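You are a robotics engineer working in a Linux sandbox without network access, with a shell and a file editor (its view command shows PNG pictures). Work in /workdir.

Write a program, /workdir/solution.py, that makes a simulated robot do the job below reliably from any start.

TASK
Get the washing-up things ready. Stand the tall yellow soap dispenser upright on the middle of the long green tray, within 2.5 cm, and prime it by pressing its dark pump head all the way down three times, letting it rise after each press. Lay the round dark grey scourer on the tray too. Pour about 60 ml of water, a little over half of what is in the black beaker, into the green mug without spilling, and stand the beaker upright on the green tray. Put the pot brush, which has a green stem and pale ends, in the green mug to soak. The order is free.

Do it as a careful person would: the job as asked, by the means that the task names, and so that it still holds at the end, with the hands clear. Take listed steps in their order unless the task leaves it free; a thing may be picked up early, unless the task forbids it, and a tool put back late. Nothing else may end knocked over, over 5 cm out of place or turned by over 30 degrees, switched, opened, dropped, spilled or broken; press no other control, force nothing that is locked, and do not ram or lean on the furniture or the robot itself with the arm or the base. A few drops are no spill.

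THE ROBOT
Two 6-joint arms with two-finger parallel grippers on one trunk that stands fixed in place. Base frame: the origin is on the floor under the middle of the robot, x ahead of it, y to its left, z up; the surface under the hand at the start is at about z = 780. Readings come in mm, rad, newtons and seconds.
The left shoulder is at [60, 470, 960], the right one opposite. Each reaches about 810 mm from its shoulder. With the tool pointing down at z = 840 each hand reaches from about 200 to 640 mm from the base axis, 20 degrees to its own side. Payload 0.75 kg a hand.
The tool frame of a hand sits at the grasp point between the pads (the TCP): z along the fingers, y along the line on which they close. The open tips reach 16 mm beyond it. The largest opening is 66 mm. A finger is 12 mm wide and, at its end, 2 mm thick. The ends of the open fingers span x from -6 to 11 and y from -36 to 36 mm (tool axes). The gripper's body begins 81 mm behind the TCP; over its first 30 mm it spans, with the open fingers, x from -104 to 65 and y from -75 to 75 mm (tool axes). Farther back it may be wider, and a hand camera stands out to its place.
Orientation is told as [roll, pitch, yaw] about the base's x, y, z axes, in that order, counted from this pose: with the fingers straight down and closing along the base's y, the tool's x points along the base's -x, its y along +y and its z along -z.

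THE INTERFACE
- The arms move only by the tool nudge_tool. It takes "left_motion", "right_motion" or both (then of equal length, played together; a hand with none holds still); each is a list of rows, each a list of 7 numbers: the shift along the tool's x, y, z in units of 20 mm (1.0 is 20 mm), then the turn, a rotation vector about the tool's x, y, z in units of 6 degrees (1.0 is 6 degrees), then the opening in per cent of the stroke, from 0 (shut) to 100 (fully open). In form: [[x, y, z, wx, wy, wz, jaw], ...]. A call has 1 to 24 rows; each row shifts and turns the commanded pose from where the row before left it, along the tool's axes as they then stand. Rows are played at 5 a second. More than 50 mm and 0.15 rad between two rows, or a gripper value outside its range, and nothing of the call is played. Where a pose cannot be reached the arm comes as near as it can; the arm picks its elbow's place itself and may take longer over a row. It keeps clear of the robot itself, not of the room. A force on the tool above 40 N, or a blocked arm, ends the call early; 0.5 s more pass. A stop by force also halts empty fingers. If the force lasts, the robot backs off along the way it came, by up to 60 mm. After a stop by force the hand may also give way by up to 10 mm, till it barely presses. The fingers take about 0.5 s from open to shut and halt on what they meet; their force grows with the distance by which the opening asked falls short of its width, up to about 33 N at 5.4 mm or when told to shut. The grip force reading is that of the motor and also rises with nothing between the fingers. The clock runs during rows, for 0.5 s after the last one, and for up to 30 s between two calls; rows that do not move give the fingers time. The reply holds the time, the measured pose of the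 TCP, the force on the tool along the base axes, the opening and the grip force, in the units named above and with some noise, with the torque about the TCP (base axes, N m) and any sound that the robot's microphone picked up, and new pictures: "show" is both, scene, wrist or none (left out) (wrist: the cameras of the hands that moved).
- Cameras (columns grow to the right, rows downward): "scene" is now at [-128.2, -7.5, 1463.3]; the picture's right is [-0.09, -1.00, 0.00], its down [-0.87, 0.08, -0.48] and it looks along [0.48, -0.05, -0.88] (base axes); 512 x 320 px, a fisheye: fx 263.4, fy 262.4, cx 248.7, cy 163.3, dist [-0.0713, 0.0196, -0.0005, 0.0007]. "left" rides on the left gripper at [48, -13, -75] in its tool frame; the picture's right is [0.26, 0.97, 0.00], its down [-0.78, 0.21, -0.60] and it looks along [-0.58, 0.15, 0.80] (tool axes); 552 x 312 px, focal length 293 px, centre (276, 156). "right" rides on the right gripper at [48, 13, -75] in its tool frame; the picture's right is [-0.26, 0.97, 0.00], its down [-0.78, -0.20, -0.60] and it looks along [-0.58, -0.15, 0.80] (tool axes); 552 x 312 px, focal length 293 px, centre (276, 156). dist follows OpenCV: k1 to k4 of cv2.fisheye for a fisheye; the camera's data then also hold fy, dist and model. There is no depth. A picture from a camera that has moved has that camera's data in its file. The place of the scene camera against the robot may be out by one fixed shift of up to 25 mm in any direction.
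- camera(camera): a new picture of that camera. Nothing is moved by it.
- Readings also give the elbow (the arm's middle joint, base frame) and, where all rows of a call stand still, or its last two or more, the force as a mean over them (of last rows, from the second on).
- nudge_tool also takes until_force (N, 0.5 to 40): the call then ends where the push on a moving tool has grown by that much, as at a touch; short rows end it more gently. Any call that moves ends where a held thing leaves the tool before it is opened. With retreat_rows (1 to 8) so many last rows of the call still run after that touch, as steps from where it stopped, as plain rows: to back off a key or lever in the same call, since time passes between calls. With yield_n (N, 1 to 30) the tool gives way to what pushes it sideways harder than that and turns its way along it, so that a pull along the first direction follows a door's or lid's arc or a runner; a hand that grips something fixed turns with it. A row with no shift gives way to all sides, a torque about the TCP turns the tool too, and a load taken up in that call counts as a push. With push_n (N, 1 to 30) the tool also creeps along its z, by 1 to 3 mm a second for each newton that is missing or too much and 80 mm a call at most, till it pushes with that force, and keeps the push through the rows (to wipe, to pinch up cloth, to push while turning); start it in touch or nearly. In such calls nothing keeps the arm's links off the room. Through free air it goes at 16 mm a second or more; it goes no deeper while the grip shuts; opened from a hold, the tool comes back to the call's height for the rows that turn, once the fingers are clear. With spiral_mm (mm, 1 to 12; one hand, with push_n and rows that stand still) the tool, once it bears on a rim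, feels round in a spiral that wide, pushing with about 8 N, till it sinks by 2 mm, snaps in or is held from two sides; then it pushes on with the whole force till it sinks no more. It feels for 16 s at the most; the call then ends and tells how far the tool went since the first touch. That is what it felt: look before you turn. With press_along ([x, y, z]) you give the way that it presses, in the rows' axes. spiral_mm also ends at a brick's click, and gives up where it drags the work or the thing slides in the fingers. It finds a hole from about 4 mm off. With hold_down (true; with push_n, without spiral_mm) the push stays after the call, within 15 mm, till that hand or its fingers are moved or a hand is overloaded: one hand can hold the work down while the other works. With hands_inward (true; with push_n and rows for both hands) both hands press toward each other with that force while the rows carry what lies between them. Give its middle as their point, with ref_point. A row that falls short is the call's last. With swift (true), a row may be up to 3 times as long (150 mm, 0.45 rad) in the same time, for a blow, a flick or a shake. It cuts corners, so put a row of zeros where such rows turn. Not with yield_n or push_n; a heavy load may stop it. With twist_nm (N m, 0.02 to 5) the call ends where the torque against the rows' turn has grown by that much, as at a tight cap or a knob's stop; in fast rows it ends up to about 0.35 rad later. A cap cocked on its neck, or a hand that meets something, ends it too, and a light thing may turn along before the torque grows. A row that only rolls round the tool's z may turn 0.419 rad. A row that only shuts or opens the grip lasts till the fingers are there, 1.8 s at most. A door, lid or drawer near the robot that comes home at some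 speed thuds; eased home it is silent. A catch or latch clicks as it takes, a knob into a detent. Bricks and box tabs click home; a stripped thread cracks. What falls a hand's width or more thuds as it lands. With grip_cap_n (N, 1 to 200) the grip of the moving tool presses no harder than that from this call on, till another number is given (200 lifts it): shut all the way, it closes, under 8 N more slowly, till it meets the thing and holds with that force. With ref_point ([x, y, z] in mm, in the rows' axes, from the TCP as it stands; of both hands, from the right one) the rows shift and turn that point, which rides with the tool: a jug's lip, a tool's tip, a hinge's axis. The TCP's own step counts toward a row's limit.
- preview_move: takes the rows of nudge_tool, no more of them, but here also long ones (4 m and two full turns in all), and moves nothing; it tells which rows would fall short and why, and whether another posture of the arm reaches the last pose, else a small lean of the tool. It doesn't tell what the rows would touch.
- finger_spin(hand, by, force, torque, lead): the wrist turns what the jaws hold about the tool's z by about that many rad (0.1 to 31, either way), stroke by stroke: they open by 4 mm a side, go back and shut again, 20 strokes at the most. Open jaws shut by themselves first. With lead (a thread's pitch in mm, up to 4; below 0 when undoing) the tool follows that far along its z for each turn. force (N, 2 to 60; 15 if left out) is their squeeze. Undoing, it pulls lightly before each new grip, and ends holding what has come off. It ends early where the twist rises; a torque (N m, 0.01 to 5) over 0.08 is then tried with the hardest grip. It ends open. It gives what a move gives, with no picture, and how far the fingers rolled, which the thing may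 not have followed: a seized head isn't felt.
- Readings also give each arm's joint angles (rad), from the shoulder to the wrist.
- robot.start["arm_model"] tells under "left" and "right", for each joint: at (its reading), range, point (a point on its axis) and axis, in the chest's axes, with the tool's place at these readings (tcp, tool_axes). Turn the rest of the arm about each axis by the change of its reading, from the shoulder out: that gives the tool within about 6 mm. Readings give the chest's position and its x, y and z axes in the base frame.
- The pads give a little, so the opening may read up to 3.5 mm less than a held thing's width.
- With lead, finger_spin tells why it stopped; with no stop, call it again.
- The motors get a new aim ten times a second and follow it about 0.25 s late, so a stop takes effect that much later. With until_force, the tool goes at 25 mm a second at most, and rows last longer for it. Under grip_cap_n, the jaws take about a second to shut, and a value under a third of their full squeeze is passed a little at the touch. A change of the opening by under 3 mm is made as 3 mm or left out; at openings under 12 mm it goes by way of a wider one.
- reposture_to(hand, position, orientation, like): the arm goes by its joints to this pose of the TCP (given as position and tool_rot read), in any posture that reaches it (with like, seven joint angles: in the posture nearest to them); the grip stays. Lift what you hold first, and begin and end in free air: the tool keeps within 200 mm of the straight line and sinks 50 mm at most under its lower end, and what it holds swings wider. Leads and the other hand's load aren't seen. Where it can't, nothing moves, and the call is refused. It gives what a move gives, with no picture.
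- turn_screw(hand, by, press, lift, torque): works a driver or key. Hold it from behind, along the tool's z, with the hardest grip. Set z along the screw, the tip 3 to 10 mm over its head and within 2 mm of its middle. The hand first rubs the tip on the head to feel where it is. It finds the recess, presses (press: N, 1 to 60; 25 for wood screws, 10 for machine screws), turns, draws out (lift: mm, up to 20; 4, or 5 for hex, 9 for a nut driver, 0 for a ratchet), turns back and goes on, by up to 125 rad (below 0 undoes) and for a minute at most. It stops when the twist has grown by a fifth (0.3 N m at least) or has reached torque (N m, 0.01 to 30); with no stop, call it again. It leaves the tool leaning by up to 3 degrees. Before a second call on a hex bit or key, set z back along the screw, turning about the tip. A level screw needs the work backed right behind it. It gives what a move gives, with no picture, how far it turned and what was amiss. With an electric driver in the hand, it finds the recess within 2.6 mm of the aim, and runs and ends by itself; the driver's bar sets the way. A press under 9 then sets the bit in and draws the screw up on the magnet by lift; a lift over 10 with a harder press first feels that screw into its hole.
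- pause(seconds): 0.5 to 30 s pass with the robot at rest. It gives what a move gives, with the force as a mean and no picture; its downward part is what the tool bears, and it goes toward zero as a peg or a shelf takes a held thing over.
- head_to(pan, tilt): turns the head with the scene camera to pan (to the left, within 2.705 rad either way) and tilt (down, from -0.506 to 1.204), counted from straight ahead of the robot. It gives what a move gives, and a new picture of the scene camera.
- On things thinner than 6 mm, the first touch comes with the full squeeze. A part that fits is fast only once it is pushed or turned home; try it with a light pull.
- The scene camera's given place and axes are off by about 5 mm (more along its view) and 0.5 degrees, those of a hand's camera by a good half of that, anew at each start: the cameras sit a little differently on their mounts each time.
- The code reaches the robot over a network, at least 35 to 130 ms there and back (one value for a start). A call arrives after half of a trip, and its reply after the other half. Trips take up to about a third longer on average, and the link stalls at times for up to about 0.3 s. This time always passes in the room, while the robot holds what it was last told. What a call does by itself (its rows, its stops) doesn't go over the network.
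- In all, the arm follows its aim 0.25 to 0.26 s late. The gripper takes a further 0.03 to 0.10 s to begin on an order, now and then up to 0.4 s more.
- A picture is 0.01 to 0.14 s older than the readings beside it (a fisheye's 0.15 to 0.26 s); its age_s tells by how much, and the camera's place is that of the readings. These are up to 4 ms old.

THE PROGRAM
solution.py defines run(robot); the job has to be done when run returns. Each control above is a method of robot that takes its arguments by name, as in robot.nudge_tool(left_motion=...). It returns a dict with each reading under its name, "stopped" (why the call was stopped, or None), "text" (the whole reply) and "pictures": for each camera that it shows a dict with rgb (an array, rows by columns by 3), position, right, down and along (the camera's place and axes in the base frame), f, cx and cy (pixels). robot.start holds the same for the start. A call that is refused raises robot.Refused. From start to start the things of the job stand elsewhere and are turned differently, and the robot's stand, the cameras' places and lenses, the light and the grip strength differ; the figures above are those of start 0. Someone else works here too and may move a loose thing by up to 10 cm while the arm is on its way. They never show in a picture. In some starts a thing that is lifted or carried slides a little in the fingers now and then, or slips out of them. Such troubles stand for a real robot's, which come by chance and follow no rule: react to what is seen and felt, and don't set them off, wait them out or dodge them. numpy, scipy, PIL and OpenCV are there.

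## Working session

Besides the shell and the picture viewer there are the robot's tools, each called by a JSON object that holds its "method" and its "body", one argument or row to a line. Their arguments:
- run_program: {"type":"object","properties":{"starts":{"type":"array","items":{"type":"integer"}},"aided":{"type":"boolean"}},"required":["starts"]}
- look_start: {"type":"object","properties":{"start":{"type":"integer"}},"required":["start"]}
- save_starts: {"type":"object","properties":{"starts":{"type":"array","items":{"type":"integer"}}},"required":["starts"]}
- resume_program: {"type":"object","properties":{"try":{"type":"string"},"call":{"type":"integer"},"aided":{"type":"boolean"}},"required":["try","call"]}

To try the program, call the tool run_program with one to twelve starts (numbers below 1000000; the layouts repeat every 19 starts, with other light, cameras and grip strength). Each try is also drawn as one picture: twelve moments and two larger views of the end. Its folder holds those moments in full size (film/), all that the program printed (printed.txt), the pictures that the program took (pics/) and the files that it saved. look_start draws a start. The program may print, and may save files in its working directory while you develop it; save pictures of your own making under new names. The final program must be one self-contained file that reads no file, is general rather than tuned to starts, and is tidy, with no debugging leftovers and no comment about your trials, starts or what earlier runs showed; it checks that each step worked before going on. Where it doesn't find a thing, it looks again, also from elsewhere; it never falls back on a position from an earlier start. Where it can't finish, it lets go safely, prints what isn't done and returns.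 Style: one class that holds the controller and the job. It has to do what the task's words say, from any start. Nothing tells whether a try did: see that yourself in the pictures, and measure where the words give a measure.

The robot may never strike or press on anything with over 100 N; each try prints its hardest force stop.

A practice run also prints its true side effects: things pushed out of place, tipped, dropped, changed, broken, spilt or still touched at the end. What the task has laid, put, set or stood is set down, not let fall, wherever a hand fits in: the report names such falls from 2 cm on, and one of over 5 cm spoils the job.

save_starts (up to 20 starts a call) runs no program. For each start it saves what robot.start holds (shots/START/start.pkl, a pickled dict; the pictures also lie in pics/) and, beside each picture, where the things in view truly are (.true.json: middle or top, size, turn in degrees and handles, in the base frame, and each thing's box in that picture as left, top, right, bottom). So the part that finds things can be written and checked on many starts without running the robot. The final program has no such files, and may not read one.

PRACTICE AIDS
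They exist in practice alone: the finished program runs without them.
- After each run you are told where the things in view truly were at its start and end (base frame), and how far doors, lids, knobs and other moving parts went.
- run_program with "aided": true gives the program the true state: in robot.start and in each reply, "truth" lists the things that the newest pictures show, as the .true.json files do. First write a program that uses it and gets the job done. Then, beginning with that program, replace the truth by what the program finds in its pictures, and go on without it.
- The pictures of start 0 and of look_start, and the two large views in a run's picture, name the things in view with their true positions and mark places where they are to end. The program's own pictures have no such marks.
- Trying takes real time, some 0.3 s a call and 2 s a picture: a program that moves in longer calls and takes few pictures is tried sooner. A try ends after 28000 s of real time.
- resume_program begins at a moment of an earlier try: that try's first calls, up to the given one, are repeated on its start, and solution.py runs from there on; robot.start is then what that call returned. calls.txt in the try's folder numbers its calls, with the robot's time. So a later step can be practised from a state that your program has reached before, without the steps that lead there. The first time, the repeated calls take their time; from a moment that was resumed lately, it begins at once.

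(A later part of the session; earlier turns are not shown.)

```bash
cd /workdir; cat src/p7_job.py
```

```text
    # Handling

    def check_hold(self, hand):
        """Make sure that the fingers still hold what they held, and as they held it."""
        name = self.held_by(hand)
        if not name or -4 < self.readings[hand + "_width"] - self.arms[hand].width < 0.9:
            return
        thing, self.arms[hand].width = self.things[name], self.readings[hand + "_width"]
        if self.arms[hand].width < 2:
            self.settle(name, self.stance(name), 40)
            thing.dropped = thing.doubtful = True
            raise Setback(f"the {name} has slipped from the fingers")
        thing.grip = thing.grip @ shift(0, 0, -SLIDE)
        raise Setback(f"the {name} has slid in the fingers")

    def travel(self, hand, goal):
        """Go to a posture by the safest route; a stop on the last bit of the way is left to the next step."""
        for _ in range(3):
            played = self.glide(hand, self.route(hand, goal), 18 if self.held_by(hand) else 32)
            near = np.abs(self.joints(hand) - goal).max() < 0.25 and self.miss(hand, self.pose_at(hand, goal)) < 30
            if played or near:
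                return
        raise Setback(f"the {hand} arm is held up")

    def park(self, hand):
        """Bring an empty hand to rest at its side, open and out of the scene camera's way."""
        if np.abs(self.joints(hand) - self.rest_joints(hand)).max() > 0.15:
            self.travel(hand, self.rest_joints(hand))
        if self.arms[hand].jaw < 100:
            self.set_jaw(hand, OPENING)

    def inspect(self, hands, point, distance):
        """Look at a point with the hand that has the better view of it."""
        (cost, joints), hand = min(((self.viewpoint(hand, point, distance), hand) for hand in hands),
                                   key=lambda choice: choice[0][0])
        if cost > HOPELESS:
            raise Setback("there is no place to look from")
        self.travel(hand, joints)
        return self.look(hand)

    def middle_of(self, name):
        return place_of(self.stance(name)) + [0, 0, HEIGHT[name] / 2]

    def examine(self, hand, name, distance):
        """Take a close look at a thing, which has to be there."""
        view = self.inspect([hand], self.middle_of(name), distance)
        if name not in view.seen:
            self.things[name].doubtful = True
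            raise Setback(f"the {name} is not where it seemed to be")
        return view

    def confirm(self, names, busy):
        """See where some things are now and how the busy hand's load hangs; the other hand helps where needed."""
        views, hanging = [self.look("scene")], self.held_by(busy) in HANGING
        if hanging or set(names) - set(views[0].seen):
            point = self.middle_of(names[0]) if names else place_of(self.stance(self.held_by(busy)))
            with contextlib.suppress(Setback):
                views.append(self.inspect([OTHER[busy]], point, 340))
            self.park(OTHER[busy])
            views[0] = self.look("scene")
        unseen = set(names).difference(*(view.seen for view in views))
        if unseen:
            raise Setback(f"the {unseen.pop()} is not to be seen")
        if hanging:
            self.watch_grip(busy, views)

    def aim(self, plan):
        """The planned grasp, corrected by what the hand's camera shows now."""
        seen = plan.name in self.look(plan.hand).seen
        moved = place_of(self.stance(plan.name)) - plan.origin
        if not seen or np.linalg.norm(moved) > 15:
            raise Setback(f"the {plan.name} is no longer where it was")
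        return shift(moved) @ plan.grasp

    def pick_up(self, plan):
        """Take hold of a thing and lift it."""
        hand, name, arm, manner = plan.hand, plan.name, self.arms[plan.hand], GRASPS[plan.name]
        self.travel(hand, plan.ready)
        self.look("scene")
        self.home_in(hand, self.aim(plan) @ shift(0, 0, min(manner.short, 0) - 34), 1.5)
        grasp = self.aim(plan)
        arm.release, arm.bare_trim = OPENING, arm.trim
        self.move_to(hand, grasp, 7)
        if self.miss(hand, grasp) > 8 or not manner.widths[0] < self.set_jaw(hand, 0) < manner.widths[1]:
            self.things[name].stir = STIR
            raise Setback(f"the {name} is not between the fingers")
        arm.width = self.readings[hand + "_width"]
        arm.release, grip = arm.width + manner.release, np.linalg.inv(self.tool(hand)) @ self.stance(name)
        if plan.righting:
            lay_flat = arm.width > np.mean(manner.widths)
            name, grip = self.rename(name, "brush"), grip @ LYING @ turn(Z, np.pi / 2 * lay_flat)
        off_centre = transform(grip, np.array([[0, 0, GRASPS[name].height]]))[0, Y]
        self.things[name].hand, self.things[name].grip = hand, shift(0, -off_centre, 0) @ grip
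        self.home_in(hand, shift(0, 0, CARRY_HEIGHT) @ self.tool(hand), 8)
        view = self.look("scene")
        if name in HANGING:
            self.watch_grip(hand, [view])

    def hold_of(self, hand):
        """The tool's pose on what it holds, in a frame at the foot whose x is the tool's azimuth."""
        hold = np.linalg.inv(self.things[self.held_by(hand)].grip)
        return turn(Z, np.arctan2(hold[X, Y], hold[Y, Y])) @ hold

    def hover(self, hand, bases, stops_for):
        """Carry what is held to the best of some stops, again if their bases have moved: (stops, option)."""
        for _ in range(4):
            stops, before = stops_for(), self.layout()
            cost, _, option = self.choose([stops], self.joints(hand))
            if cost > HOPELESS:
                self.arms[hand].goal = None
                raise Setback(f"the {hand} hand cannot get to its goal")
            self.travel(hand, stops.joints[0, option, 0])
            self.confirm(bases, hand)
            stops = stops_for()
            if stops.cost[0, option] < cost + 5 and all(
                    np.linalg.norm(place_of(self.stance(base) - before[base])) < 8 for base in bases):
                return stops, option
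        raise Setback("things do not stay in their places")

    def put_down(self, hand, goal):
        """Carry what is held to goal() and stand it there."""
        name = self.held_by(hand)
        bases = [base for base in ("mug", "tray") if base in self.known() and self.rests_on(base, goal())]
        stops, option = self.hover(hand, bases, lambda: self.stops_at(
            hand, name, self.hold_of(hand)[None], goal(), self.layout()))
        standing = stops.poses[0, option, 1]
        height = max([place_of(self.tool(hand) - standing)[Z]] + [HEIGHT[base] + 7 for base in bases])
        self.home_in(hand, shift(0, 0, height) @ standing, GRASPS[name].leeway)
        self.move_to(hand, shift(0, 0, min(height, 28)) @ standing, 8)
        self.lower(hand)

    def lower(self, hand):
        """Lower what is held till it stands, and let go."""
        name, arm = self.held_by(hand), self.arms[hand]
        commands, stalls, height = [arm.command], 0, place_of(self.stance(name))[Z] - self.table_top()
        foot = height
        for sunk, lag, went in self.sink(hand, 4, height + SLIDE + 28):
            commands.append(arm.command)
            stalls, foot = stalls + 1 if went < 1.6 else 0, height - sunk
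            if place_of(self.tool(hand) @ shift(TIP))[Z] < self.table_top() + 5:
                break
            if (stalls >= 2 or foot < -5) and lag > (8 if foot < FLOOR + 7 else 26):
                self.send(hand, [commands[-max(stalls, 2) - 1]])
                break
        else:
            self.check_hold(hand)
            if foot > FLOOR:
                raise Setback(f"the {name} has not come to stand")
        self.settle(name, self.stance(name), 4)
        self.things[name].dropped = False
        above_neck = place_of(self.tool(hand) - self.stance(name))[Z] - GRASPS[name].height
        self.let_go(hand, above_neck if name == "dispenser" and above_neck > 8 else 0)

    def let_go(self, hand, duck=0):
        """Open the fingers, lower them by duck if a nozzle might catch on them, and draw them back."""
        arm = self.arms[hand]
        self.set_jaw(hand, arm.release)
        arm.release, arm.trim = None, arm.bare_trim
        if duck:
            self.move_to(hand, shift(0, 0, -duck) @ self.tool(hand), 6)
        self.move_to(hand, self.tool(hand) @ shift(0, 0, -STAND_OFF), 9)

    def set_aside(self, hand):
        """Stand what is held on the table: right where it is if there is room, else on a free spot."""
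        name, layout = self.held_by(hand), self.layout()
        stance = self.stance(name)
        below = np.r_[place_of(stance)[:2], self.table_top()]
        lowered = self.solve(hand, shift(below - place_of(stance)) @ self.tool(hand))
        if (stance[Z, Z] > 0.99 and self.has_room(name, layout, below[None], 40)[0]
                and not np.isnan(lowered).any() and self.risk(hand, lowered, layout) < 6):
            return self.lower(hand)
        spots = self.free_spots(name, layout)
        costs = [self.choose([self.stops_at(hand, name, self.hold_of(hand)[None], spot, layout)], self.joints(hand))[0]
                 + np.linalg.norm(spot - below) / 200 for spot in spots]
        self.put_down(hand, lambda: spots[np.argmin(costs)])

    def pour(self, hand, in_beaker):
        """Tip the held beaker over the mug, briskly so that the water does not cling, and right it again."""
        stops, option = self.hover(hand, ["mug"], lambda: self.stops_to_pour(
            hand, self.hold_of(hand)[None], self.layout()))
        mug, heading = place_of(self.stance("mug")), stops.headings[option]
        hold = turn(Z, -stops.sides[option]) @ self.hold_of(hand)
        upright = beside(mug, heading, HEIGHT["mug"]) @ hold
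        low = brim_tilt(in_beaker) - 9 * DEG
        high = brim_tilt(in_beaker - PORTION + self.in_mug) + POUR_LEAD
        down, up = np.arange(high, low, -POUR_RATES[0])[::-1], np.r_[np.arange(high, low, -POUR_RATES[1]), low]
        self.move_to(hand, upright, 12, free=True)
        try:
            self.home_in(hand, pouring(mug, heading, low, POUR_GAP) @ hold, 2.5)
            self.look("scene")
            if np.linalg.norm(place_of(self.stance("mug")) - mug) > 10:
                raise Setback("the beaker's lip is not over the mug")
            gaps = POUR_GAP + np.r_[np.zeros(len(down)), 6 * (up < high)]
            path = self.follow(hand, pouring(mug, heading, np.r_[down, up], gaps) @ hold)
            commands = self.commands_for(hand, self.joints(hand), path)
            if not self.in_reach(hand, commands):
                raise Setback("the pour is out of reach")
            self.pours, self.in_mug, self.gauged = self.pours + 1, PORTION, False
            self.send(hand, commands, swift=True)
        finally:
            self.move_to(hand, upright, 12)

    def bring(self, plan, goal):
        """Move a thing to goal(), and pour from it on the way if that is the plan."""
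        hand, name = plan.hand, plan.name
        if name not in BRUSHES:
            self.inspect([hand], goal() + [0, 0, 30], 360)
        if name in BRUSHES or plan.pour:
            self.examine(hand, "mug", 320)
        view = self.examine(hand, name, 270)
        in_beaker = self.water_in(view, name) if plan.pour else 0
        plan = self.plan_move(name, goal(), self.layout(), plan.pour, [hand])
        if plan.cost > HOPELESS or in_beaker is None:
            raise Setback(f"the {name} cannot be taken as planned")
        self.arms[hand].goal = goal
        self.pick_up(plan)
        if plan.pour:
            self.pour(hand, in_beaker)
        self.put_down(hand, goal)

    def deliver(self, plan, goal):
        """Bring a thing to goal(), or first to a handier spot on the table if the direct move is a poor one."""
        if plan.cost > max(RELAY_COST):
            cost, first, spot = self.plan_relay(plan.name, goal(), self.layout(), plan.pour)
            if cost < plan.cost:
                return self.bring(first, lambda: spot)
        self.bring(plan, goal)

    def press(self, hand, touch):
        """Press the pump head down till it stops, and let it rise."""
        self.home_in(hand, shift(0, 0, 14) @ touch, 2.5)
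        height, bottomed = place_of(self.tool(hand) - touch)[Z], False
        for sunk, lag, went in self.sink(hand, 8, 120):
            bottomed = lag > 40 and went < 1.2
            if bottomed or sunk - height > PUMP_TRAVEL + 14:
                break
        depth = place_of(touch - self.tool(hand))[Z]
        self.move_to(hand, shift(0, 0, 28) @ touch, 8)
        if not bottomed or depth < PUMP_TRAVEL / 2:
            raise Setback("the pump head has not gone down")
        self.presses += 1

    def prime(self):
        """Set shut fingertips over the pump head and make the presses that are still due."""
        hand = self.plan_press(self.layout()).hand
        self.examine(hand, "dispenser", 330)
        plan = self.plan_press(self.layout(), [hand])
        if plan.cost > HOPELESS:
            raise Setback("the pump head is out of reach")
        self.set_jaw(hand, 0)
        self.travel(hand, plan.ready)
        self.confirm(["dispenser"], hand)
        moved = place_of(self.stance("dispenser")) - plan.origin
        if np.linalg.norm(moved) > 10:
            raise Setback("the dispenser is no longer where it was")
        while self.presses < PRESSES:
            self.press(hand, shift(moved) @ plan.touch)

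    # The job

    def must_pour(self):
        return self.in_mug < PORTION - 12 and self.pours < 3

    def in_place(self, name):
        """Whether a thing stands where it belongs; one that has fallen onto the tray is to be set down anew."""
        base = "mug" if name == "brush" else "tray"
        if name == "fallen brush" or {name, base} - set(self.known()) or self.things[name].dropped and base == "tray":
            return False
        point = place_of(self.stance(name))
        if name == "dispenser":
            return np.linalg.norm((point - place_of(self.stance(base)))[:2]) < 18
        return self.rests_on(base, point, 24)

    def undone(self):
        """What is left of the job, in words."""
        jobs = [f"the {name} is not in its place" for name in self.things if name in GRASPS and not self.in_place(name)]
        if abs(self.in_mug - PORTION) > 12:
            jobs.append(f"the mug holds about {self.in_mug:.0f} ml")
        if self.presses < PRESSES:
            jobs.append(f"the pump has been pressed {self.presses} times")
        return jobs

    def seek(self, name):
        """Look for a thing with the hands' cameras: where it was, and then all over the table."""
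        thing = self.things[name]
        points = [self.middle_of(name)] * thing.found + [np.array([440, y, TABLE]) for y in (0, 200, -200, 380, -400)]
        for number, point in enumerate(points):
            view = self.inspect(HANDS, point, 450 if number else 330)
            self.park(view.camera)
            if any(self.things[seen] is thing for seen in view.seen):
                return
            thing.doubtful = thing.found
        self.failures[name] += 2

    def take_stock(self):
        """With both arms out of the way, see where everything is and how much water the mug holds."""
        view = self.look("scene")
        for name in list(self.things):
            if name in self.things and name not in view.seen and self.failures[name] < MOST_FAILURES:
                self.seek(name)
        self.mark_glass(view)
        if not self.gauged and "mug" in self.known():
            view = self.inspect(HANDS, self.middle_of("mug"), 240)
            self.park(view.camera)
            water = self.water_in(view, "mug")
            self.in_mug, self.gauged = self.in_mug if water is None else water, True

    def next_step(self):
        """Do the next piece of the job; tell whether there was one."""
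        layout, known = self.layout(), self.known()
        wanted = [name for name in self.things if name in GRASPS and self.failures[name] < MOST_FAILURES
                  and (not self.in_place(name) or name == "beaker" and self.must_pour())]
        watered = not self.must_pour() or "beaker" in known or "beaker" not in wanted
        todo = frozenset(name for name in wanted if {name, "tray"} <= set(known) and (name not in BRUSHES or watered)
                         and ("mug" in known or name not in BRUSHES and (name != "beaker" or not self.must_pour())))
        if todo:
            taken = [side for side in (1, -1) for name in ("beaker", "scourer") if self.in_place(name)
                     and np.linalg.norm(place_of(layout[name]) - self.goal_of(name, layout, side)) < TRAY_END]
            (_, plan), side = min(((self.plan_order(todo, layout, side, {}), side) for side in taken[:1] or (1, -1)),
                                  key=lambda choice: choice[0][0])
            self.task = plan.name
            self.deliver(plan, lambda: self.goal_of(plan.name, self.layout(), side))
        elif self.presses < PRESSES and self.in_place("dispenser") and self.failures["pump"] < MOST_FAILURES:
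            self.task = "pump"
            self.prime()
        else:
            return bool(wanted) and max(self.failures["tray"], self.failures["mug"]) < MOST_FAILURES
        return True

    def clear_hands(self):
        """Stand down whatever is held, a hanging thing if possible at its goal, and bring both arms to rest."""
        for hand in HANDS:
            if self.held_by(hand) in HANGING and self.arms[hand].goal and self.failures[self.task] <= 3:
                self.watch_grip(hand, [self.look("scene")])
                self.put_down(hand, self.arms[hand].goal)
            elif self.held_by(hand):
                self.set_aside(hand)
            elif self.arms[hand].release:
                self.let_go(hand)
        for hand in HANDS:
            self.park(hand)

    def get_ready(self):
        """Rest the arms, turn the head to the table, and let all three cameras see it."""
        for hand in HANDS:
            self.assume(hand, self.rest_joints(hand))
        self.readings = self.robot.head_to(pan=0.0, tilt=HEAD_TILT)
        self.look("scene")
        self.ready = True
        for hand in HANDS:
            self.sight_fingers(hand)
        for hand in HANDS:
            self.inspect([hand], np.array([460, 70 * SIDE[hand], TABLE + 20]), 470)
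            self.park(hand)

    def give_up(self):
        """Leave off safely: lower what is still held where it is, and draw the arms back."""
        for hand in HANDS if self.ready else ():
            with contextlib.suppress(Setback, self.robot.Refused):
                if self.held_by(hand):
                    self.lower(hand)
                elif self.arms[hand].release:
                    self.let_go(hand)
                self.park(hand)

    def run(self):
        """Look, do one piece of the job, and look again, till all is done or nothing more can be."""
        for _ in range(MOST_ROUNDS):
            try:
                if not self.ready:
                    self.get_ready()
                self.clear_hands()
                self.take_stock()
                if not self.next_step():
                    break
            except (Setback, self.robot.Refused, np.linalg.LinAlgError) as setback:
                self.failures[self.task] += 1
                print(f"Trying again: {setback}.")
        else:
            self.give_up()
        print("Not done: " + "; ".join(self.undone()) + "." if self.undone() else "All is done.")


def run(robot):
    WashingUp(robot).run()
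```

```bash
cd /workdir; cat dev/build.sh; dev/build.sh; wc -l solution.py; grep -n -i "truth\|open(\|pickle\|start[0-9]" solution.py; python3 -m pyflakes solution.py 2>&1 | head; python3 -c "import solution"
```

```text
#!/bin/bash
# build.sh [harness files...]  -> solution.py
cd /workdir; cat src/p*.py "$@" > solution.py; python -m py_compile solution.py && wc -l solution.py
1683 solution.py
1683 solution.py
python3.13: No module named pyflakes
```

{"method": "run_program", "body": {
  "starts": [200,201,202,203,204,205,206,207,208,209],
  "aided": false
}}

```text
start 200: the program ran to its end; ended at 352 s after 219 calls; force stops 0; side effects: none; picture: runs/073_start200/film.png
truly, at the start (base frame, mm): soap dispenser middle [497.0, 68.0, 887.0], turned -95.0 degrees; sponge tray middle [605.0, -39.0, 788.0], turned 99.0 degrees; soap pump middle [480.0, 70.0, 1024.0], slid to -0.0 (shut 0.0, open 14.0); steel scourer middle [478.0, -216.0, 793.0], turned 74.0 degrees; beaker middle [324.0, 103.0, 823.0], turned -50.0 degrees; tea mug middle [408.0, -58.0, 828.0], turned -11.0 degrees; pot brush middle [291.0, -201.0, 839.0], turned 134.0 degrees; water jug middle [350.0, 409.0, 845.0], turned -90.0 degrees; rice measure middle [540.0, 470.0, 815.0], turned -90.0 degrees
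truly, at the end (base frame, mm): soap dispenser middle [602.0, -34.0, 891.0], turned -131.0 degrees; sponge tray middle [606.0, -38.0, 788.0], turned 99.0 degrees; soap pump middle [589.0, -23.0, 1028.0], slid to -0.0 (shut 0.0, open 14.0); steel scourer middle [617.0, -111.0, 797.0], turned 64.0 degrees; beaker middle [596.0, 41.0, 827.0], turned -20.0 degrees; tea mug middle [409.0, -58.0, 828.0], turned -11.0 degrees; pot brush middle [394.0, -53.0, 843.0], turned 51.0 degrees; water jug middle [350.0, 409.0, 845.0], turned -90.0 degrees
truly, parts that move: soap pump slides from 0 (shut) to 14 (open) mm: -0 at the start, -0 to 14 on the way, -0 at the end; table stove knob turns from 0 (shut) to 150 (open) degrees: 0 at the start, 0 to 0 on the way, 0 at the end; cartridge lock lever slides from 0 (shut) to 28 (open) mm: 27.7 at the start, 27.7 to 27.7 on the way, 27.7 at the end; cartridge cover turns from 0 (shut) to 115 (open) degrees: -0 at the start, -0 to -0 on the way, -0 at the end; rice cooker cook key slides from 0 (shut) to 2 (open) mm: -0 at the start, -0 to -0 on the way, -0 at the end; rice cooker lid turns from 0 (shut) to 100 (open) degrees: -0 at the start, -0 to -0 on the way, -0 at the end; sesame mill crank turns from 0 (shut) to 360 (open) degrees: -0 at the start, -0 to -0 on the way, -0 at the end
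All is done.

start 201: the program ran to its end; ended at 333 s after 227 calls; force stops 1, the hardest at 40 N; side effects: none; picture: runs/073_start201/film.png
truly, at the start (base frame, mm): soap dispenser middle [573.0, 164.0, 887.0], turned -92.0 degrees; sponge tray middle [623.0, -52.0, 788.0], turned 83.0 degrees; soap pump middle [556.0, 165.0, 1024.0], slid to -0.0 (shut 0.0, open 14.0); steel scourer middle [467.0, -350.0, 793.0], turned 74.0 degrees; beaker middle [392.0, 73.0, 823.0], turned -120.0 degrees; tea mug middle [363.0, -190.0, 828.0], turned -124.0 degrees; pot brush middle [372.0, -386.0, 839.0], turned 174.0 degrees; water jug middle [400.0, 410.0, 845.0], turned -90.0 degrees
truly, at the end (base frame, mm): soap dispenser middle [620.0, -52.0, 891.0], turned -152.0 degrees; sponge tray middle [623.0, -52.0, 788.0], turned 83.0 degrees; soap pump middle [612.0, -37.0, 1028.0], slid to -0.0 (shut 0.0, open 14.0); steel scourer middle [613.0, -123.0, 797.0], turned 65.0 degrees; beaker middle [635.0, 25.0, 827.0], turned -103.0 degrees; tea mug middle [363.0, -190.0, 828.0], turned -124.0 degrees; pot brush middle [374.0, -177.0, 843.0], turned -137.0 degrees; water jug middle [400.0, 410.0, 845.0], turned -90.0 degrees
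truly, parts that move: soap pump slides from 0 (shut) to 14 (open) mm: -0 at the start, -0 to 14 on the way, -0 at the end; table stove knob turns from 0 (shut) to 150 (open) degrees: 0 at the start, 0 to 0 on the way, 0 at the end; cartridge lock lever slides from 0 (shut) to 28 (open) mm: 27.7 at the start, 27.7 to 27.7 on the way, 27.7 at the end; cartridge cover turns from 0 (shut) to 115 (open) degrees: -0 at the start, -0 to -0 on the way, -0 at the end; rice cooker cook key slides from 0 (shut) to 2 (open) mm: -0 at the start, -0 to -0 on the way, -0 at the end; rice cooker lid turns from 0 (shut) to 100 (open) degrees: -0 at the start, -0 to -0 on the way, -0 at the end; sesame mill crank turns from 0 (shut) to 360 (open) degrees: -0 at the start, -0 to -0 on the way, -0 at the end
All is done.

start 202: the program ran to its end; ended at 338 s after 224 calls; force stops 0; side effects: none; picture: runs/073_start202/film.png
truly, at the start (base frame, mm): soap dispenser middle [434.0, 283.0, 887.0], turned 130.0 degrees; sponge tray middle [639.0, 58.0, 788.0], turned -82.0 degrees; soap pump middle [447.0, 294.0, 1024.0], slid to -0.0 (shut 0.0, open 14.0); steel scourer middle [508.0, -302.0, 793.0], turned -176.0 degrees; beaker middle [448.0, 190.0, 823.0], turned -97.0 degrees; tea mug middle [399.0, -39.0, 828.0], turned -136.0 degrees; pot brush middle [325.0, -240.0, 839.0], turned -60.0 degrees
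truly, at the end (base frame, mm): soap dispenser middle [633.0, 54.0, 891.0], turned 157.0 degrees; sponge tray middle [640.0, 58.0, 788.0], turned -82.0 degrees; soap pump middle [639.0, 70.0, 1028.0], slid to -0.0 (shut 0.0, open 14.0); steel scourer middle [651.0, -11.0, 797.0], turned 152.0 degrees; beaker middle [626.0, 127.0, 827.0], turned -69.0 degrees; tea mug middle [399.0, -39.0, 828.0], turned -136.0 degrees; pot brush middle [406.0, -26.0, 843.0], turned -104.0 degrees; water jug middle [400.0, 460.0, 845.0], turned -90.0 degrees
truly, parts that move: soap pump slides from 0 (shut) to 14 (open) mm: -0 at the start, -0 to 14 on the way, -0 at the end; table stove knob turns from 0 (shut) to 150 (open) degrees: 0 at the start, 0 to 0 on the way, 0 at the end; cartridge lock lever slides from 0 (shut) to 28 (open) mm: 27.7 at the start, 27.7 to 27.7 on the way, 27.7 at the end; cartridge cover turns from 0 (shut) to 115 (open) degrees: -0 at the start, -0 to -0 on the way, -0 at the end; rice cooker cook key slides from 0 (shut) to 2 (open) mm: -0 at the start, -0 to -0 on the way, -0 at the end; rice cooker lid turns from 0 (shut) to 100 (open) degrees: -0 at the start, -0 to -0 on the way, -0 at the end
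All is done.

start 203: the program ran to its end; ended at 354 s after 221 calls; force stops 0; side effects: none; picture: runs/073_start203/film.png
truly, at the start (base frame, mm): soap dispenser middle [518.0, 232.0, 887.0], turned -137.0 degrees; sponge tray middle [581.0, 19.0, 788.0], turned -104.0 degrees; soap pump middle [506.0, 245.0, 1024.0], slid to -0.0 (shut 0.0, open 14.0); steel scourer middle [355.0, -93.0, 793.0], turned -85.0 degrees; beaker middle [395.0, 254.0, 823.0], turned -168.0 degrees; tea mug middle [390.0, 34.0, 828.0], turned 103.0 degrees; pot brush middle [387.0, -260.0, 839.0], turned 106.0 degrees; small pot middle [350.0, -750.0, 818.0], turned -90.0 degrees
truly, at the end (base frame, mm): soap dispenser middle [582.0, 21.0, 891.0], turned -160.0 degrees; sponge tray middle [582.0, 20.0, 788.0], turned -104.0 degrees; soap pump middle [576.0, 38.0, 1028.0], slid to -0.0 (shut 0.0, open 14.0); steel scourer middle [565.0, -51.0, 797.0], turned -85.0 degrees; beaker middle [607.0, 98.0, 827.0], turned 179.0 degrees; tea mug middle [390.0, 34.0, 828.0], turned 103.0 degrees; pot brush middle [393.0, 20.0, 843.0], turned 79.0 degrees; water jug middle [350.0, 510.0, 845.0], turned -90.0 degrees
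truly, parts that move: soap pump slides from 0 (shut) to 14 (open) mm: -0 at the start, -0 to 14 on the way, -0 at the end; table stove knob turns from 0 (shut) to 150 (open) degrees: 0 at the start, 0 to 0 on the way, 0 at the end; cartridge lock lever slides from 0 (shut) to 28 (open) mm: 27.7 at the start, 27.7 to 27.7 on the way, 27.7 at the end; cartridge cover turns from 0 (shut) to 115 (open) degrees: -0 at the start, -0 to -0 on the way, -0 at the end; sesame mill crank turns from 0 (shut) to 360 (open) degrees: -0 at the start, -0 to -0 on the way, -0 at the end; salad spinner lid turns from 0 (shut) to 100 (open) degrees: -0 at the start, -0 to -0 on the way, -0 at the end; rice cooker cook key slides from 0 (shut) to 2 (open) mm: -0 at the start, -0 to -0 on the way, -0 at the end; rice cooker lid turns from 0 (shut) to 100 (open) degrees: -0 at the start, -0 to -0 on the way, -0 at the end
All is done.

start 204: the program ran to its end; ended at 331 s after 223 calls; force stops 0; side effects: none; picture: runs/073_start204/film.png
truly, at the start (base frame, mm): soap dispenser middle [445.0, 168.0, 887.0], turned 162.0 degrees; sponge tray middle [594.0, -17.0, 788.0], turned -69.0 degrees; soap pump middle [450.0, 184.0, 1024.0], slid to -0.0 (shut 0.0, open 14.0); steel scourer middle [477.0, -363.0, 793.0], turned 121.0 degrees; beaker middle [377.0, 61.0, 823.0], turned -41.0 degrees; tea mug middle [406.0, -93.0, 828.0], turned -71.0 degrees; pot brush middle [295.0, -188.0, 839.0], turned 66.0 degrees; water jug middle [400.0, 410.0, 845.0], turned -90.0 degrees
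truly, at the end (base frame, mm): soap dispenser middle [592.0, -18.0, 891.0], turned 169.0 degrees; sponge tray middle [596.0, -17.0, 788.0], turned -69.0 degrees; soap pump middle [596.0, -1.0, 1028.0], slid to -0.0 (shut 0.0, open 14.0); steel scourer middle [627.0, -86.0, 797.0], turned 116.0 degrees; beaker middle [572.0, 55.0, 827.0], turned 5.0 degrees; tea mug middle [406.0, -93.0, 828.0], turned -71.0 degrees; pot brush middle [402.0, -77.0, 843.0], turned 48.0 degrees; water jug middle [400.0, 410.0, 845.0], turned -90.0 degrees
truly, parts that move: soap pump slides from 0 (shut) to 14 (open) mm: -0 at the start, -0 to 14 on the way, -0 at the end; table stove knob turns from 0 (shut) to 150 (open) degrees: 0 at the start, 0 to 0 on the way, 0 at the end; cartridge lock lever slides from 0 (shut) to 28 (open) mm: 27.7 at the start, 27.7 to 27.7 on the way, 27.7 at the end; cartridge cover turns from 0 (shut) to 115 (open) degrees: -0 at the start, -0 to -0 on the way, -0 at the end; rice cooker cook key slides from 0 (shut) to 2 (open) mm: -0 at the start, -0 to -0 on the way, -0 at the end; rice cooker lid turns from 0 (shut) to 100 (open) degrees: -0 at the start, -0 to -0 on the way, -0 at the end
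All is done.

start 205: the program ran to its end; ended at 336 s after 226 calls; force stops 0; side effects: none; picture: runs/073_start205/film.png
truly, at the start (base frame, mm): soap dispenser middle [528.0, 331.0, 887.0], turned -101.0 degrees; sponge tray middle [608.0, 22.0, 788.0], turned -75.0 degrees; soap pump middle [511.0, 334.0, 1024.0], slid to -0.0 (shut 0.0, open 14.0); steel scourer middle [528.0, -202.0, 793.0], turned 24.0 degrees; beaker middle [400.0, 95.0, 823.0], turned -150.0 degrees; tea mug middle [422.0, -26.0, 828.0], turned -95.0 degrees; pot brush middle [363.0, -130.0, 839.0], turned -74.0 degrees; floor fan vanes middle [12.0, -736.0, 990.0], turned to 0.0 degrees (shut 0.0, open 180.0)
truly, at the end (base frame, mm): soap dispenser middle [612.0, 19.0, 891.0], turned -135.0 degrees; sponge tray middle [609.0, 23.0, 788.0], turned -75.0 degrees; soap pump middle [599.0, 31.0, 1028.0], slid to -0.0 (shut 0.0, open 14.0); steel scourer middle [625.0, -49.0, 797.0], turned 7.0 degrees; beaker middle [591.0, 92.0, 827.0], turned -114.0 degrees; tea mug middle [422.0, -26.0, 828.0], turned -95.0 degrees; pot brush middle [420.0, -8.0, 843.0], turned -104.0 degrees; water jug middle [400.0, 510.0, 845.0], turned -90.0 degrees; floor fan vanes middle [12.0, -736.0, 990.0], turned to 0.0 degrees (shut 0.0, open 180.0)
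truly, parts that move: soap pump slides from 0 (shut) to 14 (open) mm: -0 at the start, -0 to 14 on the way, -0 at the end; floor fan vanes turns from 0 (shut) to 180 (open) degrees: 0 at the start, 0 to 0 on the way, 0 at the end; table stove knob turns from 0 (shut) to 150 (open) degrees: 0 at the start, 0 to 0 on the way, 0 at the end; cartridge cover turns from 0 (shut) to 115 (open) degrees: -0 at the start, -0 to -0 on the way, -0 at the end; cartridge lock lever slides from 0 (shut) to 28 (open) mm: 27.7 at the start, 27.7 to 27.7 on the way, 27.7 at the end; sesame mill crank turns from 0 (shut) to 360 (open) degrees: -0 at the start, -0 to -0 on the way, -0 at the end; rice cooker cook key slides from 0 (shut) to 2 (open) mm: -0 at the start, -0 to -0 on the way, -0 at the end; rice cooker lid turns from 0 (shut) to 100 (open) degrees: -0 at the start, -0 to -0 on the way, -0 at the end
All is done.

start 206: the program ran to its end; ended at 318 s after 219 calls; force stops 0; side effects: none; picture: runs/073_start206/film.png
truly, at the start (base frame, mm): soap dispenser middle [488.0, 276.0, 887.0], turned -60.0 degrees; sponge tray middle [534.0, 25.0, 788.0], turned -118.0 degrees; soap pump middle [473.0, 267.0, 1024.0], slid to -0.0 (shut 0.0, open 14.0); steel scourer middle [465.0, -319.0, 793.0], turned -103.0 degrees; beaker middle [370.0, 154.0, 823.0], turned 103.0 degrees; tea mug middle [344.0, 0.0, 828.0], turned -107.0 degrees; pot brush middle [386.0, -209.0, 839.0], turned -37.0 degrees
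truly, at the end (base frame, mm): soap dispenser middle [533.0, 24.0, 891.0], turned -68.0 degrees; sponge tray middle [534.0, 26.0, 788.0], turned -118.0 degrees; soap pump middle [517.0, 17.0, 1028.0], slid to -0.0 (shut 0.0, open 14.0); steel scourer middle [498.0, -36.0, 797.0], turned -67.0 degrees; beaker middle [569.0, 91.0, 827.0], turned 113.0 degrees; tea mug middle [344.0, 0.0, 828.0], turned -107.0 degrees; pot brush middle [351.0, 15.0, 843.0], turned 35.0 degrees; water jug middle [350.0, 460.0, 845.0], turned -90.0 degrees
truly, parts that move: soap pump slides from 0 (shut) to 14 (open) mm: -0 at the start, -0 to 14 on the way, -0 at the end; table stove knob turns from 0 (shut) to 150 (open) degrees: 0 at the start, 0 to 0 on the way, 0 at the end; cartridge lock lever slides from 0 (shut) to 28 (open) mm: 27.7 at the start, 27.7 to 27.7 on the way, 27.7 at the end; cartridge cover turns from 0 (shut) to 115 (open) degrees: -0 at the start, -0 to -0 on the way, -0 at the end; rice cooker cook key slides from 0 (shut) to 2 (open) mm: -0 at the start, -0 to -0 on the way, -0 at the end; rice cooker lid turns from 0 (shut) to 100 (open) degrees: -0 at the start, -0 to -0 on the way, -0 at the end
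All is done.

start 207: the program ran to its end; ended at 412 s after 270 calls; force stops 1, the hardest at 40 N; side effects: none; picture: runs/073_start207/film.png
truly, at the start (base frame, mm): soap dispenser middle [543.0, 267.0, 887.0], turned 36.0 degrees; sponge tray middle [601.0, 18.0, 788.0], turned -74.0 degrees; soap pump middle [553.0, 253.0, 1024.0], slid to -0.0 (shut 0.0, open 14.0); steel scourer middle [479.0, -250.0, 793.0], turned 84.0 degrees; beaker middle [326.0, 77.0, 823.0], turned -94.0 degrees; tea mug middle [338.0, -89.0, 828.0], turned 168.0 degrees; pot brush middle [396.0, -325.0, 839.0], turned 108.0 degrees
truly, at the end (base frame, mm): soap dispenser middle [604.0, 14.0, 891.0], turned 7.0 degrees; sponge tray middle [601.0, 18.0, 788.0], turned -73.0 degrees; soap pump middle [606.0, -3.0, 1028.0], slid to -0.0 (shut 0.0, open 14.0); steel scourer middle [625.0, -48.0, 797.0], turned 69.0 degrees; beaker middle [583.0, 91.0, 827.0], turned -59.0 degrees; tea mug middle [338.0, -89.0, 828.0], turned 168.0 degrees; pot brush middle [349.0, -91.0, 843.0], turned 53.0 degrees; water jug middle [400.0, 460.0, 845.0], turned -90.0 degrees
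truly, parts that move: soap pump slides from 0 (shut) to 14 (open) mm: -0 at the start, -0 to 14 on the way, -0 at the end; cartridge lock lever slides from 0 (shut) to 28 (open) mm: 27.7 at the start, 27.7 to 27.7 on the way, 27.7 at the end; table stove knob turns from 0 (shut) to 150 (open) degrees: 0 at the start, 0 to 0 on the way, 0 at the end; rice cooker cook key slides from 0 (shut) to 2 (open) mm: -0 at the start, -0 to -0 on the way, -0 at the end; rice cooker lid turns from 0 (shut) to 100 (open) degrees: -0 at the start, -0 to -0 on the way, -0 at the end; cartridge cover turns from 0 (shut) to 115 (open) degrees: -0 at the start, -0 to -0 on the way, -0 at the end
Trying again: the beaker has slid in the fingers.
All is done.

start 208: the program ran to its end; ended at 324 s after 223 calls; force stops 0; side effects: none; picture: runs/073_start208/film.png
truly, at the start (base frame, mm): soap dispenser middle [428.0, 267.0, 887.0], turned -37.0 degrees; sponge tray middle [597.0, 23.0, 788.0], turned 107.0 degrees; soap pump middle [417.0, 253.0, 1024.0], slid to -0.0 (shut 0.0, open 14.0); steel scourer middle [479.0, -219.0, 793.0], turned 1.0 degrees; beaker middle [316.0, 43.0, 823.0], turned -27.0 degrees; tea mug middle [432.0, -30.0, 828.0], turned -91.0 degrees; pot brush middle [552.0, -208.0, 839.0], turned 66.0 degrees
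truly, at the end (base frame, mm): soap dispenser middle [593.0, 19.0, 891.0], turned -25.0 degrees; sponge tray middle [597.0, 23.0, 788.0], turned 107.0 degrees; soap pump middle [585.0, 3.0, 1028.0], slid to -0.0 (shut 0.0, open 14.0); steel scourer middle [625.0, -47.0, 797.0], turned -17.0 degrees; beaker middle [577.0, 92.0, 827.0], turned -16.0 degrees; tea mug middle [432.0, -30.0, 828.0], turned -91.0 degrees; pot brush middle [433.0, -13.0, 843.0], turned 63.0 degrees; water jug middle [400.0, 460.0, 845.0], turned -90.0 degrees
truly, parts that move: soap pump slides from 0 (shut) to 14 (open) mm: -0 at the start, -0 to 14 on the way, -0 at the end; cartridge lock lever slides from 0 (shut) to 28 (open) mm: 27.7 at the start, 27.7 to 27.7 on the way, 27.7 at the end; rice cooker cook key slides from 0 (shut) to 2 (open) mm: -0 at the start, -0 to -0 on the way, -0 at the end; table stove knob turns from 0 (shut) to 150 (open) degrees: 0 at the start, 0 to 0 on the way, 0 at the end; cartridge cover turns from 0 (shut) to 115 (open) degrees: -0 at the start, -0 to -0 on the way, -0 at the end; rice cooker lid turns from 0 (shut) to 100 (open) degrees: -0 at the start, -0 to -0 on the way, -0 at the end
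All is done.

start 209: the program ran to its end; ended at 341 s after 230 calls; force stops 0; side effects: none; picture: runs/073_start209/film.png
truly, at the start (base frame, mm): soap dispenser middle [476.0, 229.0, 887.0], turned 54.0 degrees; sponge tray middle [587.0, 39.0, 788.0], turned -96.0 degrees; soap pump middle [490.0, 219.0, 1024.0], slid to -0.0 (shut 0.0, open 14.0); steel scourer middle [471.0, -138.0, 793.0], turned 129.0 degrees; beaker middle [431.0, 49.0, 823.0], turned -144.0 degrees; tea mug middle [306.0, -39.0, 828.0], turned 158.0 degrees; pot brush middle [238.0, -229.0, 839.0], turned -111.0 degrees; small pot middle [350.0, -750.0, 818.0], turned -90.0 degrees
truly, at the end (base frame, mm): soap dispenser middle [586.0, 37.0, 891.0], turned 33.0 degrees; sponge tray middle [587.0, 39.0, 788.0], turned -95.0 degrees; soap pump middle [595.0, 23.0, 1028.0], slid to -0.0 (shut 0.0, open 14.0); steel scourer middle [581.0, -32.0, 797.0], turned 139.0 degrees; beaker middle [596.0, 112.0, 827.0], turned -117.0 degrees; tea mug middle [306.0, -39.0, 828.0], turned 158.0 degrees; pot brush middle [321.0, -45.0, 843.0], turned -121.0 degrees; water jug middle [350.0, 510.0, 845.0], turned -90.0 degrees
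truly, parts that move: soap pump slides from 0 (shut) to 14 (open) mm: -0 at the start, -0 to 14 on the way, -0 at the end; rice cooker cook key slides from 0 (shut) to 2 (open) mm: -0 at the start, -0 to -0 on the way, -0 at the end; rice cooker lid turns from 0 (shut) to 100 (open) degrees: -0 at the start, -0 to -0 on the way, -0 at the end; table stove knob turns from 0 (shut) to 150 (open) degrees: 0 at the start, 0 to 0 on the way, 0 at the end; cartridge lock lever slides from 0 (shut) to 28 (open) mm: 27.7 at the start, 27.7 to 27.7 on the way, 27.7 at the end; cartridge cover turns from 0 (shut) to 115 (open) degrees: -0 at the start, -0 to -0 on the way, -0 at the end; sesame mill crank turns from 0 (shut) to 360 (open) degrees: -0 at the start, -0 to -0 on the way, -0 at the end
Trying again: the scourer is no longer where it was.
All is done.
```

```bash
cd /workdir; ls runs/073_start200 runs/073_start200/film | head -50; ls runs/073_start200/pics | tail -8; cat dev/ends.py; cat dev/place.py; head -c 1500 runs/073_start200/calls.txt; echo; tail -5 runs/073_start200/calls.txt | cut -c1-250
```

```text
runs/073_start200:
calls.txt
film
film.png
pics
printed.txt
solution.py

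runs/073_start200/film:
00_0s.png
01_28s.png
02_53s.png
03_70s.png
04_102s.png
05_129s.png
06_164s.png
07_206s.png
08_258s.png
09_292s.png
10_326s.png
11_352s.png
205_scene.json
205_scene.png
207_right.json
207_right.png
210_scene.json
210_scene.png
248_scene.json
248_scene.png
import cv2,glob,sys,numpy as np
ims=[]
for r in sys.argv[1:]:
    r=r.replace('_','_start') if 'start' not in r else r
    f=sorted(glob.glob(f'/workdir/runs/{r}/film/*.png'))[-1]; im=cv2.imread(f); h,w=im.shape[:2]
    c=im[int(h*.39):int(h*.65),int(w*.35):int(w*.62)]; c=cv2.resize(c,(420,253),interpolation=cv2.INTER_CUBIC); cv2.putText(c,r,(3,14),0,.5,(255,255,0)); ims.append(c)
while len(ims)%3: ims.append(0*ims[0])
cv2.imwrite('/workdir/m0.png',np.vstack([np.hstack(ims[i:i+3]) for i in range(0,len(ims),3)]))
"""final true places relative to the tray (away from robot, along) and the estimate's error: place.py GLOB"""
import sys,glob,pickle,numpy as np
np.set_printoptions(precision=1,suppress=True,linewidth=200)
R=[]
for d in sorted(sum([glob.glob('/workdir/runs/'+g) for g in sys.argv[1:]],[])):
    try: calls,pics=pickle.load(open(d+'/log.pkl','rb'))
    except Exception: continue
    T={}
    for k,kw,rep in calls:
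        for t in rep.get('truth',[]): T[t['name']]=t
    if 'sponge tray' not in T: continue
    t=T['sponge tray']; y=np.radians(t['yaw']); al=np.array([np.cos(y),np.sin(y)]); al*=np.sign(al[1]); ac=np.array([al[1],-al[0]])
    o=[]
    for n in('soap dispenser','beaker','steel scourer'):
        v=np.array(T[n]['centre'][:2])-t['centre'][:2]; o+=[v@ac,v@al]
    if max(abs(o[0]),abs(o[2]),abs(o[4]))<30: R.append(o)
    print(d.split('/')[-1][1:].replace('_start','_'),*np.round(o).astype(int),end=' | ')
R=np.array(R); R[:,3]=abs(R[:,3]); R[:,5]=abs(R[:,5]); print('\nmean',R.mean(0),'sd',R.std(0),'min',R.min(0),'max',R.max(0))
1 0.9 s reposture_to
2 2.9 s reposture_to
3 4.3 s head_to
4 4.4 s camera
5 6.2 s camera
6 6.5 s camera
7 10.1 s nudge_tool
8 10.3 s camera
9 14.3 s nudge_tool
10 17.9 s nudge_tool
11 18.1 s camera
12 22.5 s nudge_tool
13 22.6 s camera
14 27.9 s nudge_tool
15 28.1 s camera
16 30.5 s nudge_tool
17 30.6 s camera
18 34.5 s nudge_tool
19 34.6 s camera
20 35.1 s camera
21 37.0 s nudge_tool
22 37.1 s camera
23 39.7 s nudge_tool
24 41.1 s nudge_tool
25 43.0 s nudge_tool
26 43.1 s camera
27 45.9 s nudge_tool
28 47.9 s nudge_tool
29 48.0 s camera
30 49.7 s nudge_tool
31 50.5 s nudge_tool
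32 51.4 s nudge_tool
33 52.2 s nudge_tool
34 53.1 s nudge_tool
35 53.9 s nudge_tool
36 54.8 s nudge_tool
37 55.6 s nudge_tool
38 56.5 s nudge_tool
39 57.3 s nudge_tool
40 58.1 s nudge_tool
41 59.0 s nudge_tool
42 60.9 s nudge_tool
43 63.5 s nudge_tool
44 68.3 s nudge_tool
45 69.5 s nudge_tool
46 69.7 s camera
47 74.7 s nudge_tool
48 74.8 s camera
49 77.0 s nudge_tool
50 77.2 s camera
51 82.3 s nudge_tool
52 82.4 s camera
53 82.8 s camera
54 84.9 s nudge_tool
55 85.0 s camera
56 87.5 s nudge_tool
57 88.9 s nudge_tool
58 94.4 s nudge_tool
59 97.4 s nudge_tool
60 102.3 s nudge_tool
61 102.4 s camera
62 102.8 s camera
63 105.3 s nudge_tool
64 107.4 s nudge_tool
65 107.5 s camera
66 111.7 s nudge_tool
67 111.8 s camera
68 115.8 s nudge_tool
69 116.0 s camera
70 116.5 s camera
71 118.7 s nudge_tool
72 119.6 s nudge_tool
73 120.4 s nudge_tool
74 121.3 s nudge_tool
75 122.1 s nudge_tool
76 123.0 s nudge_tool
7
215 342.9 s nudge_tool
216 345.4 s nudge_tool
217 350.1 s nudge_tool
218 351.7 s nudge_tool
219 351.9 s camera
```

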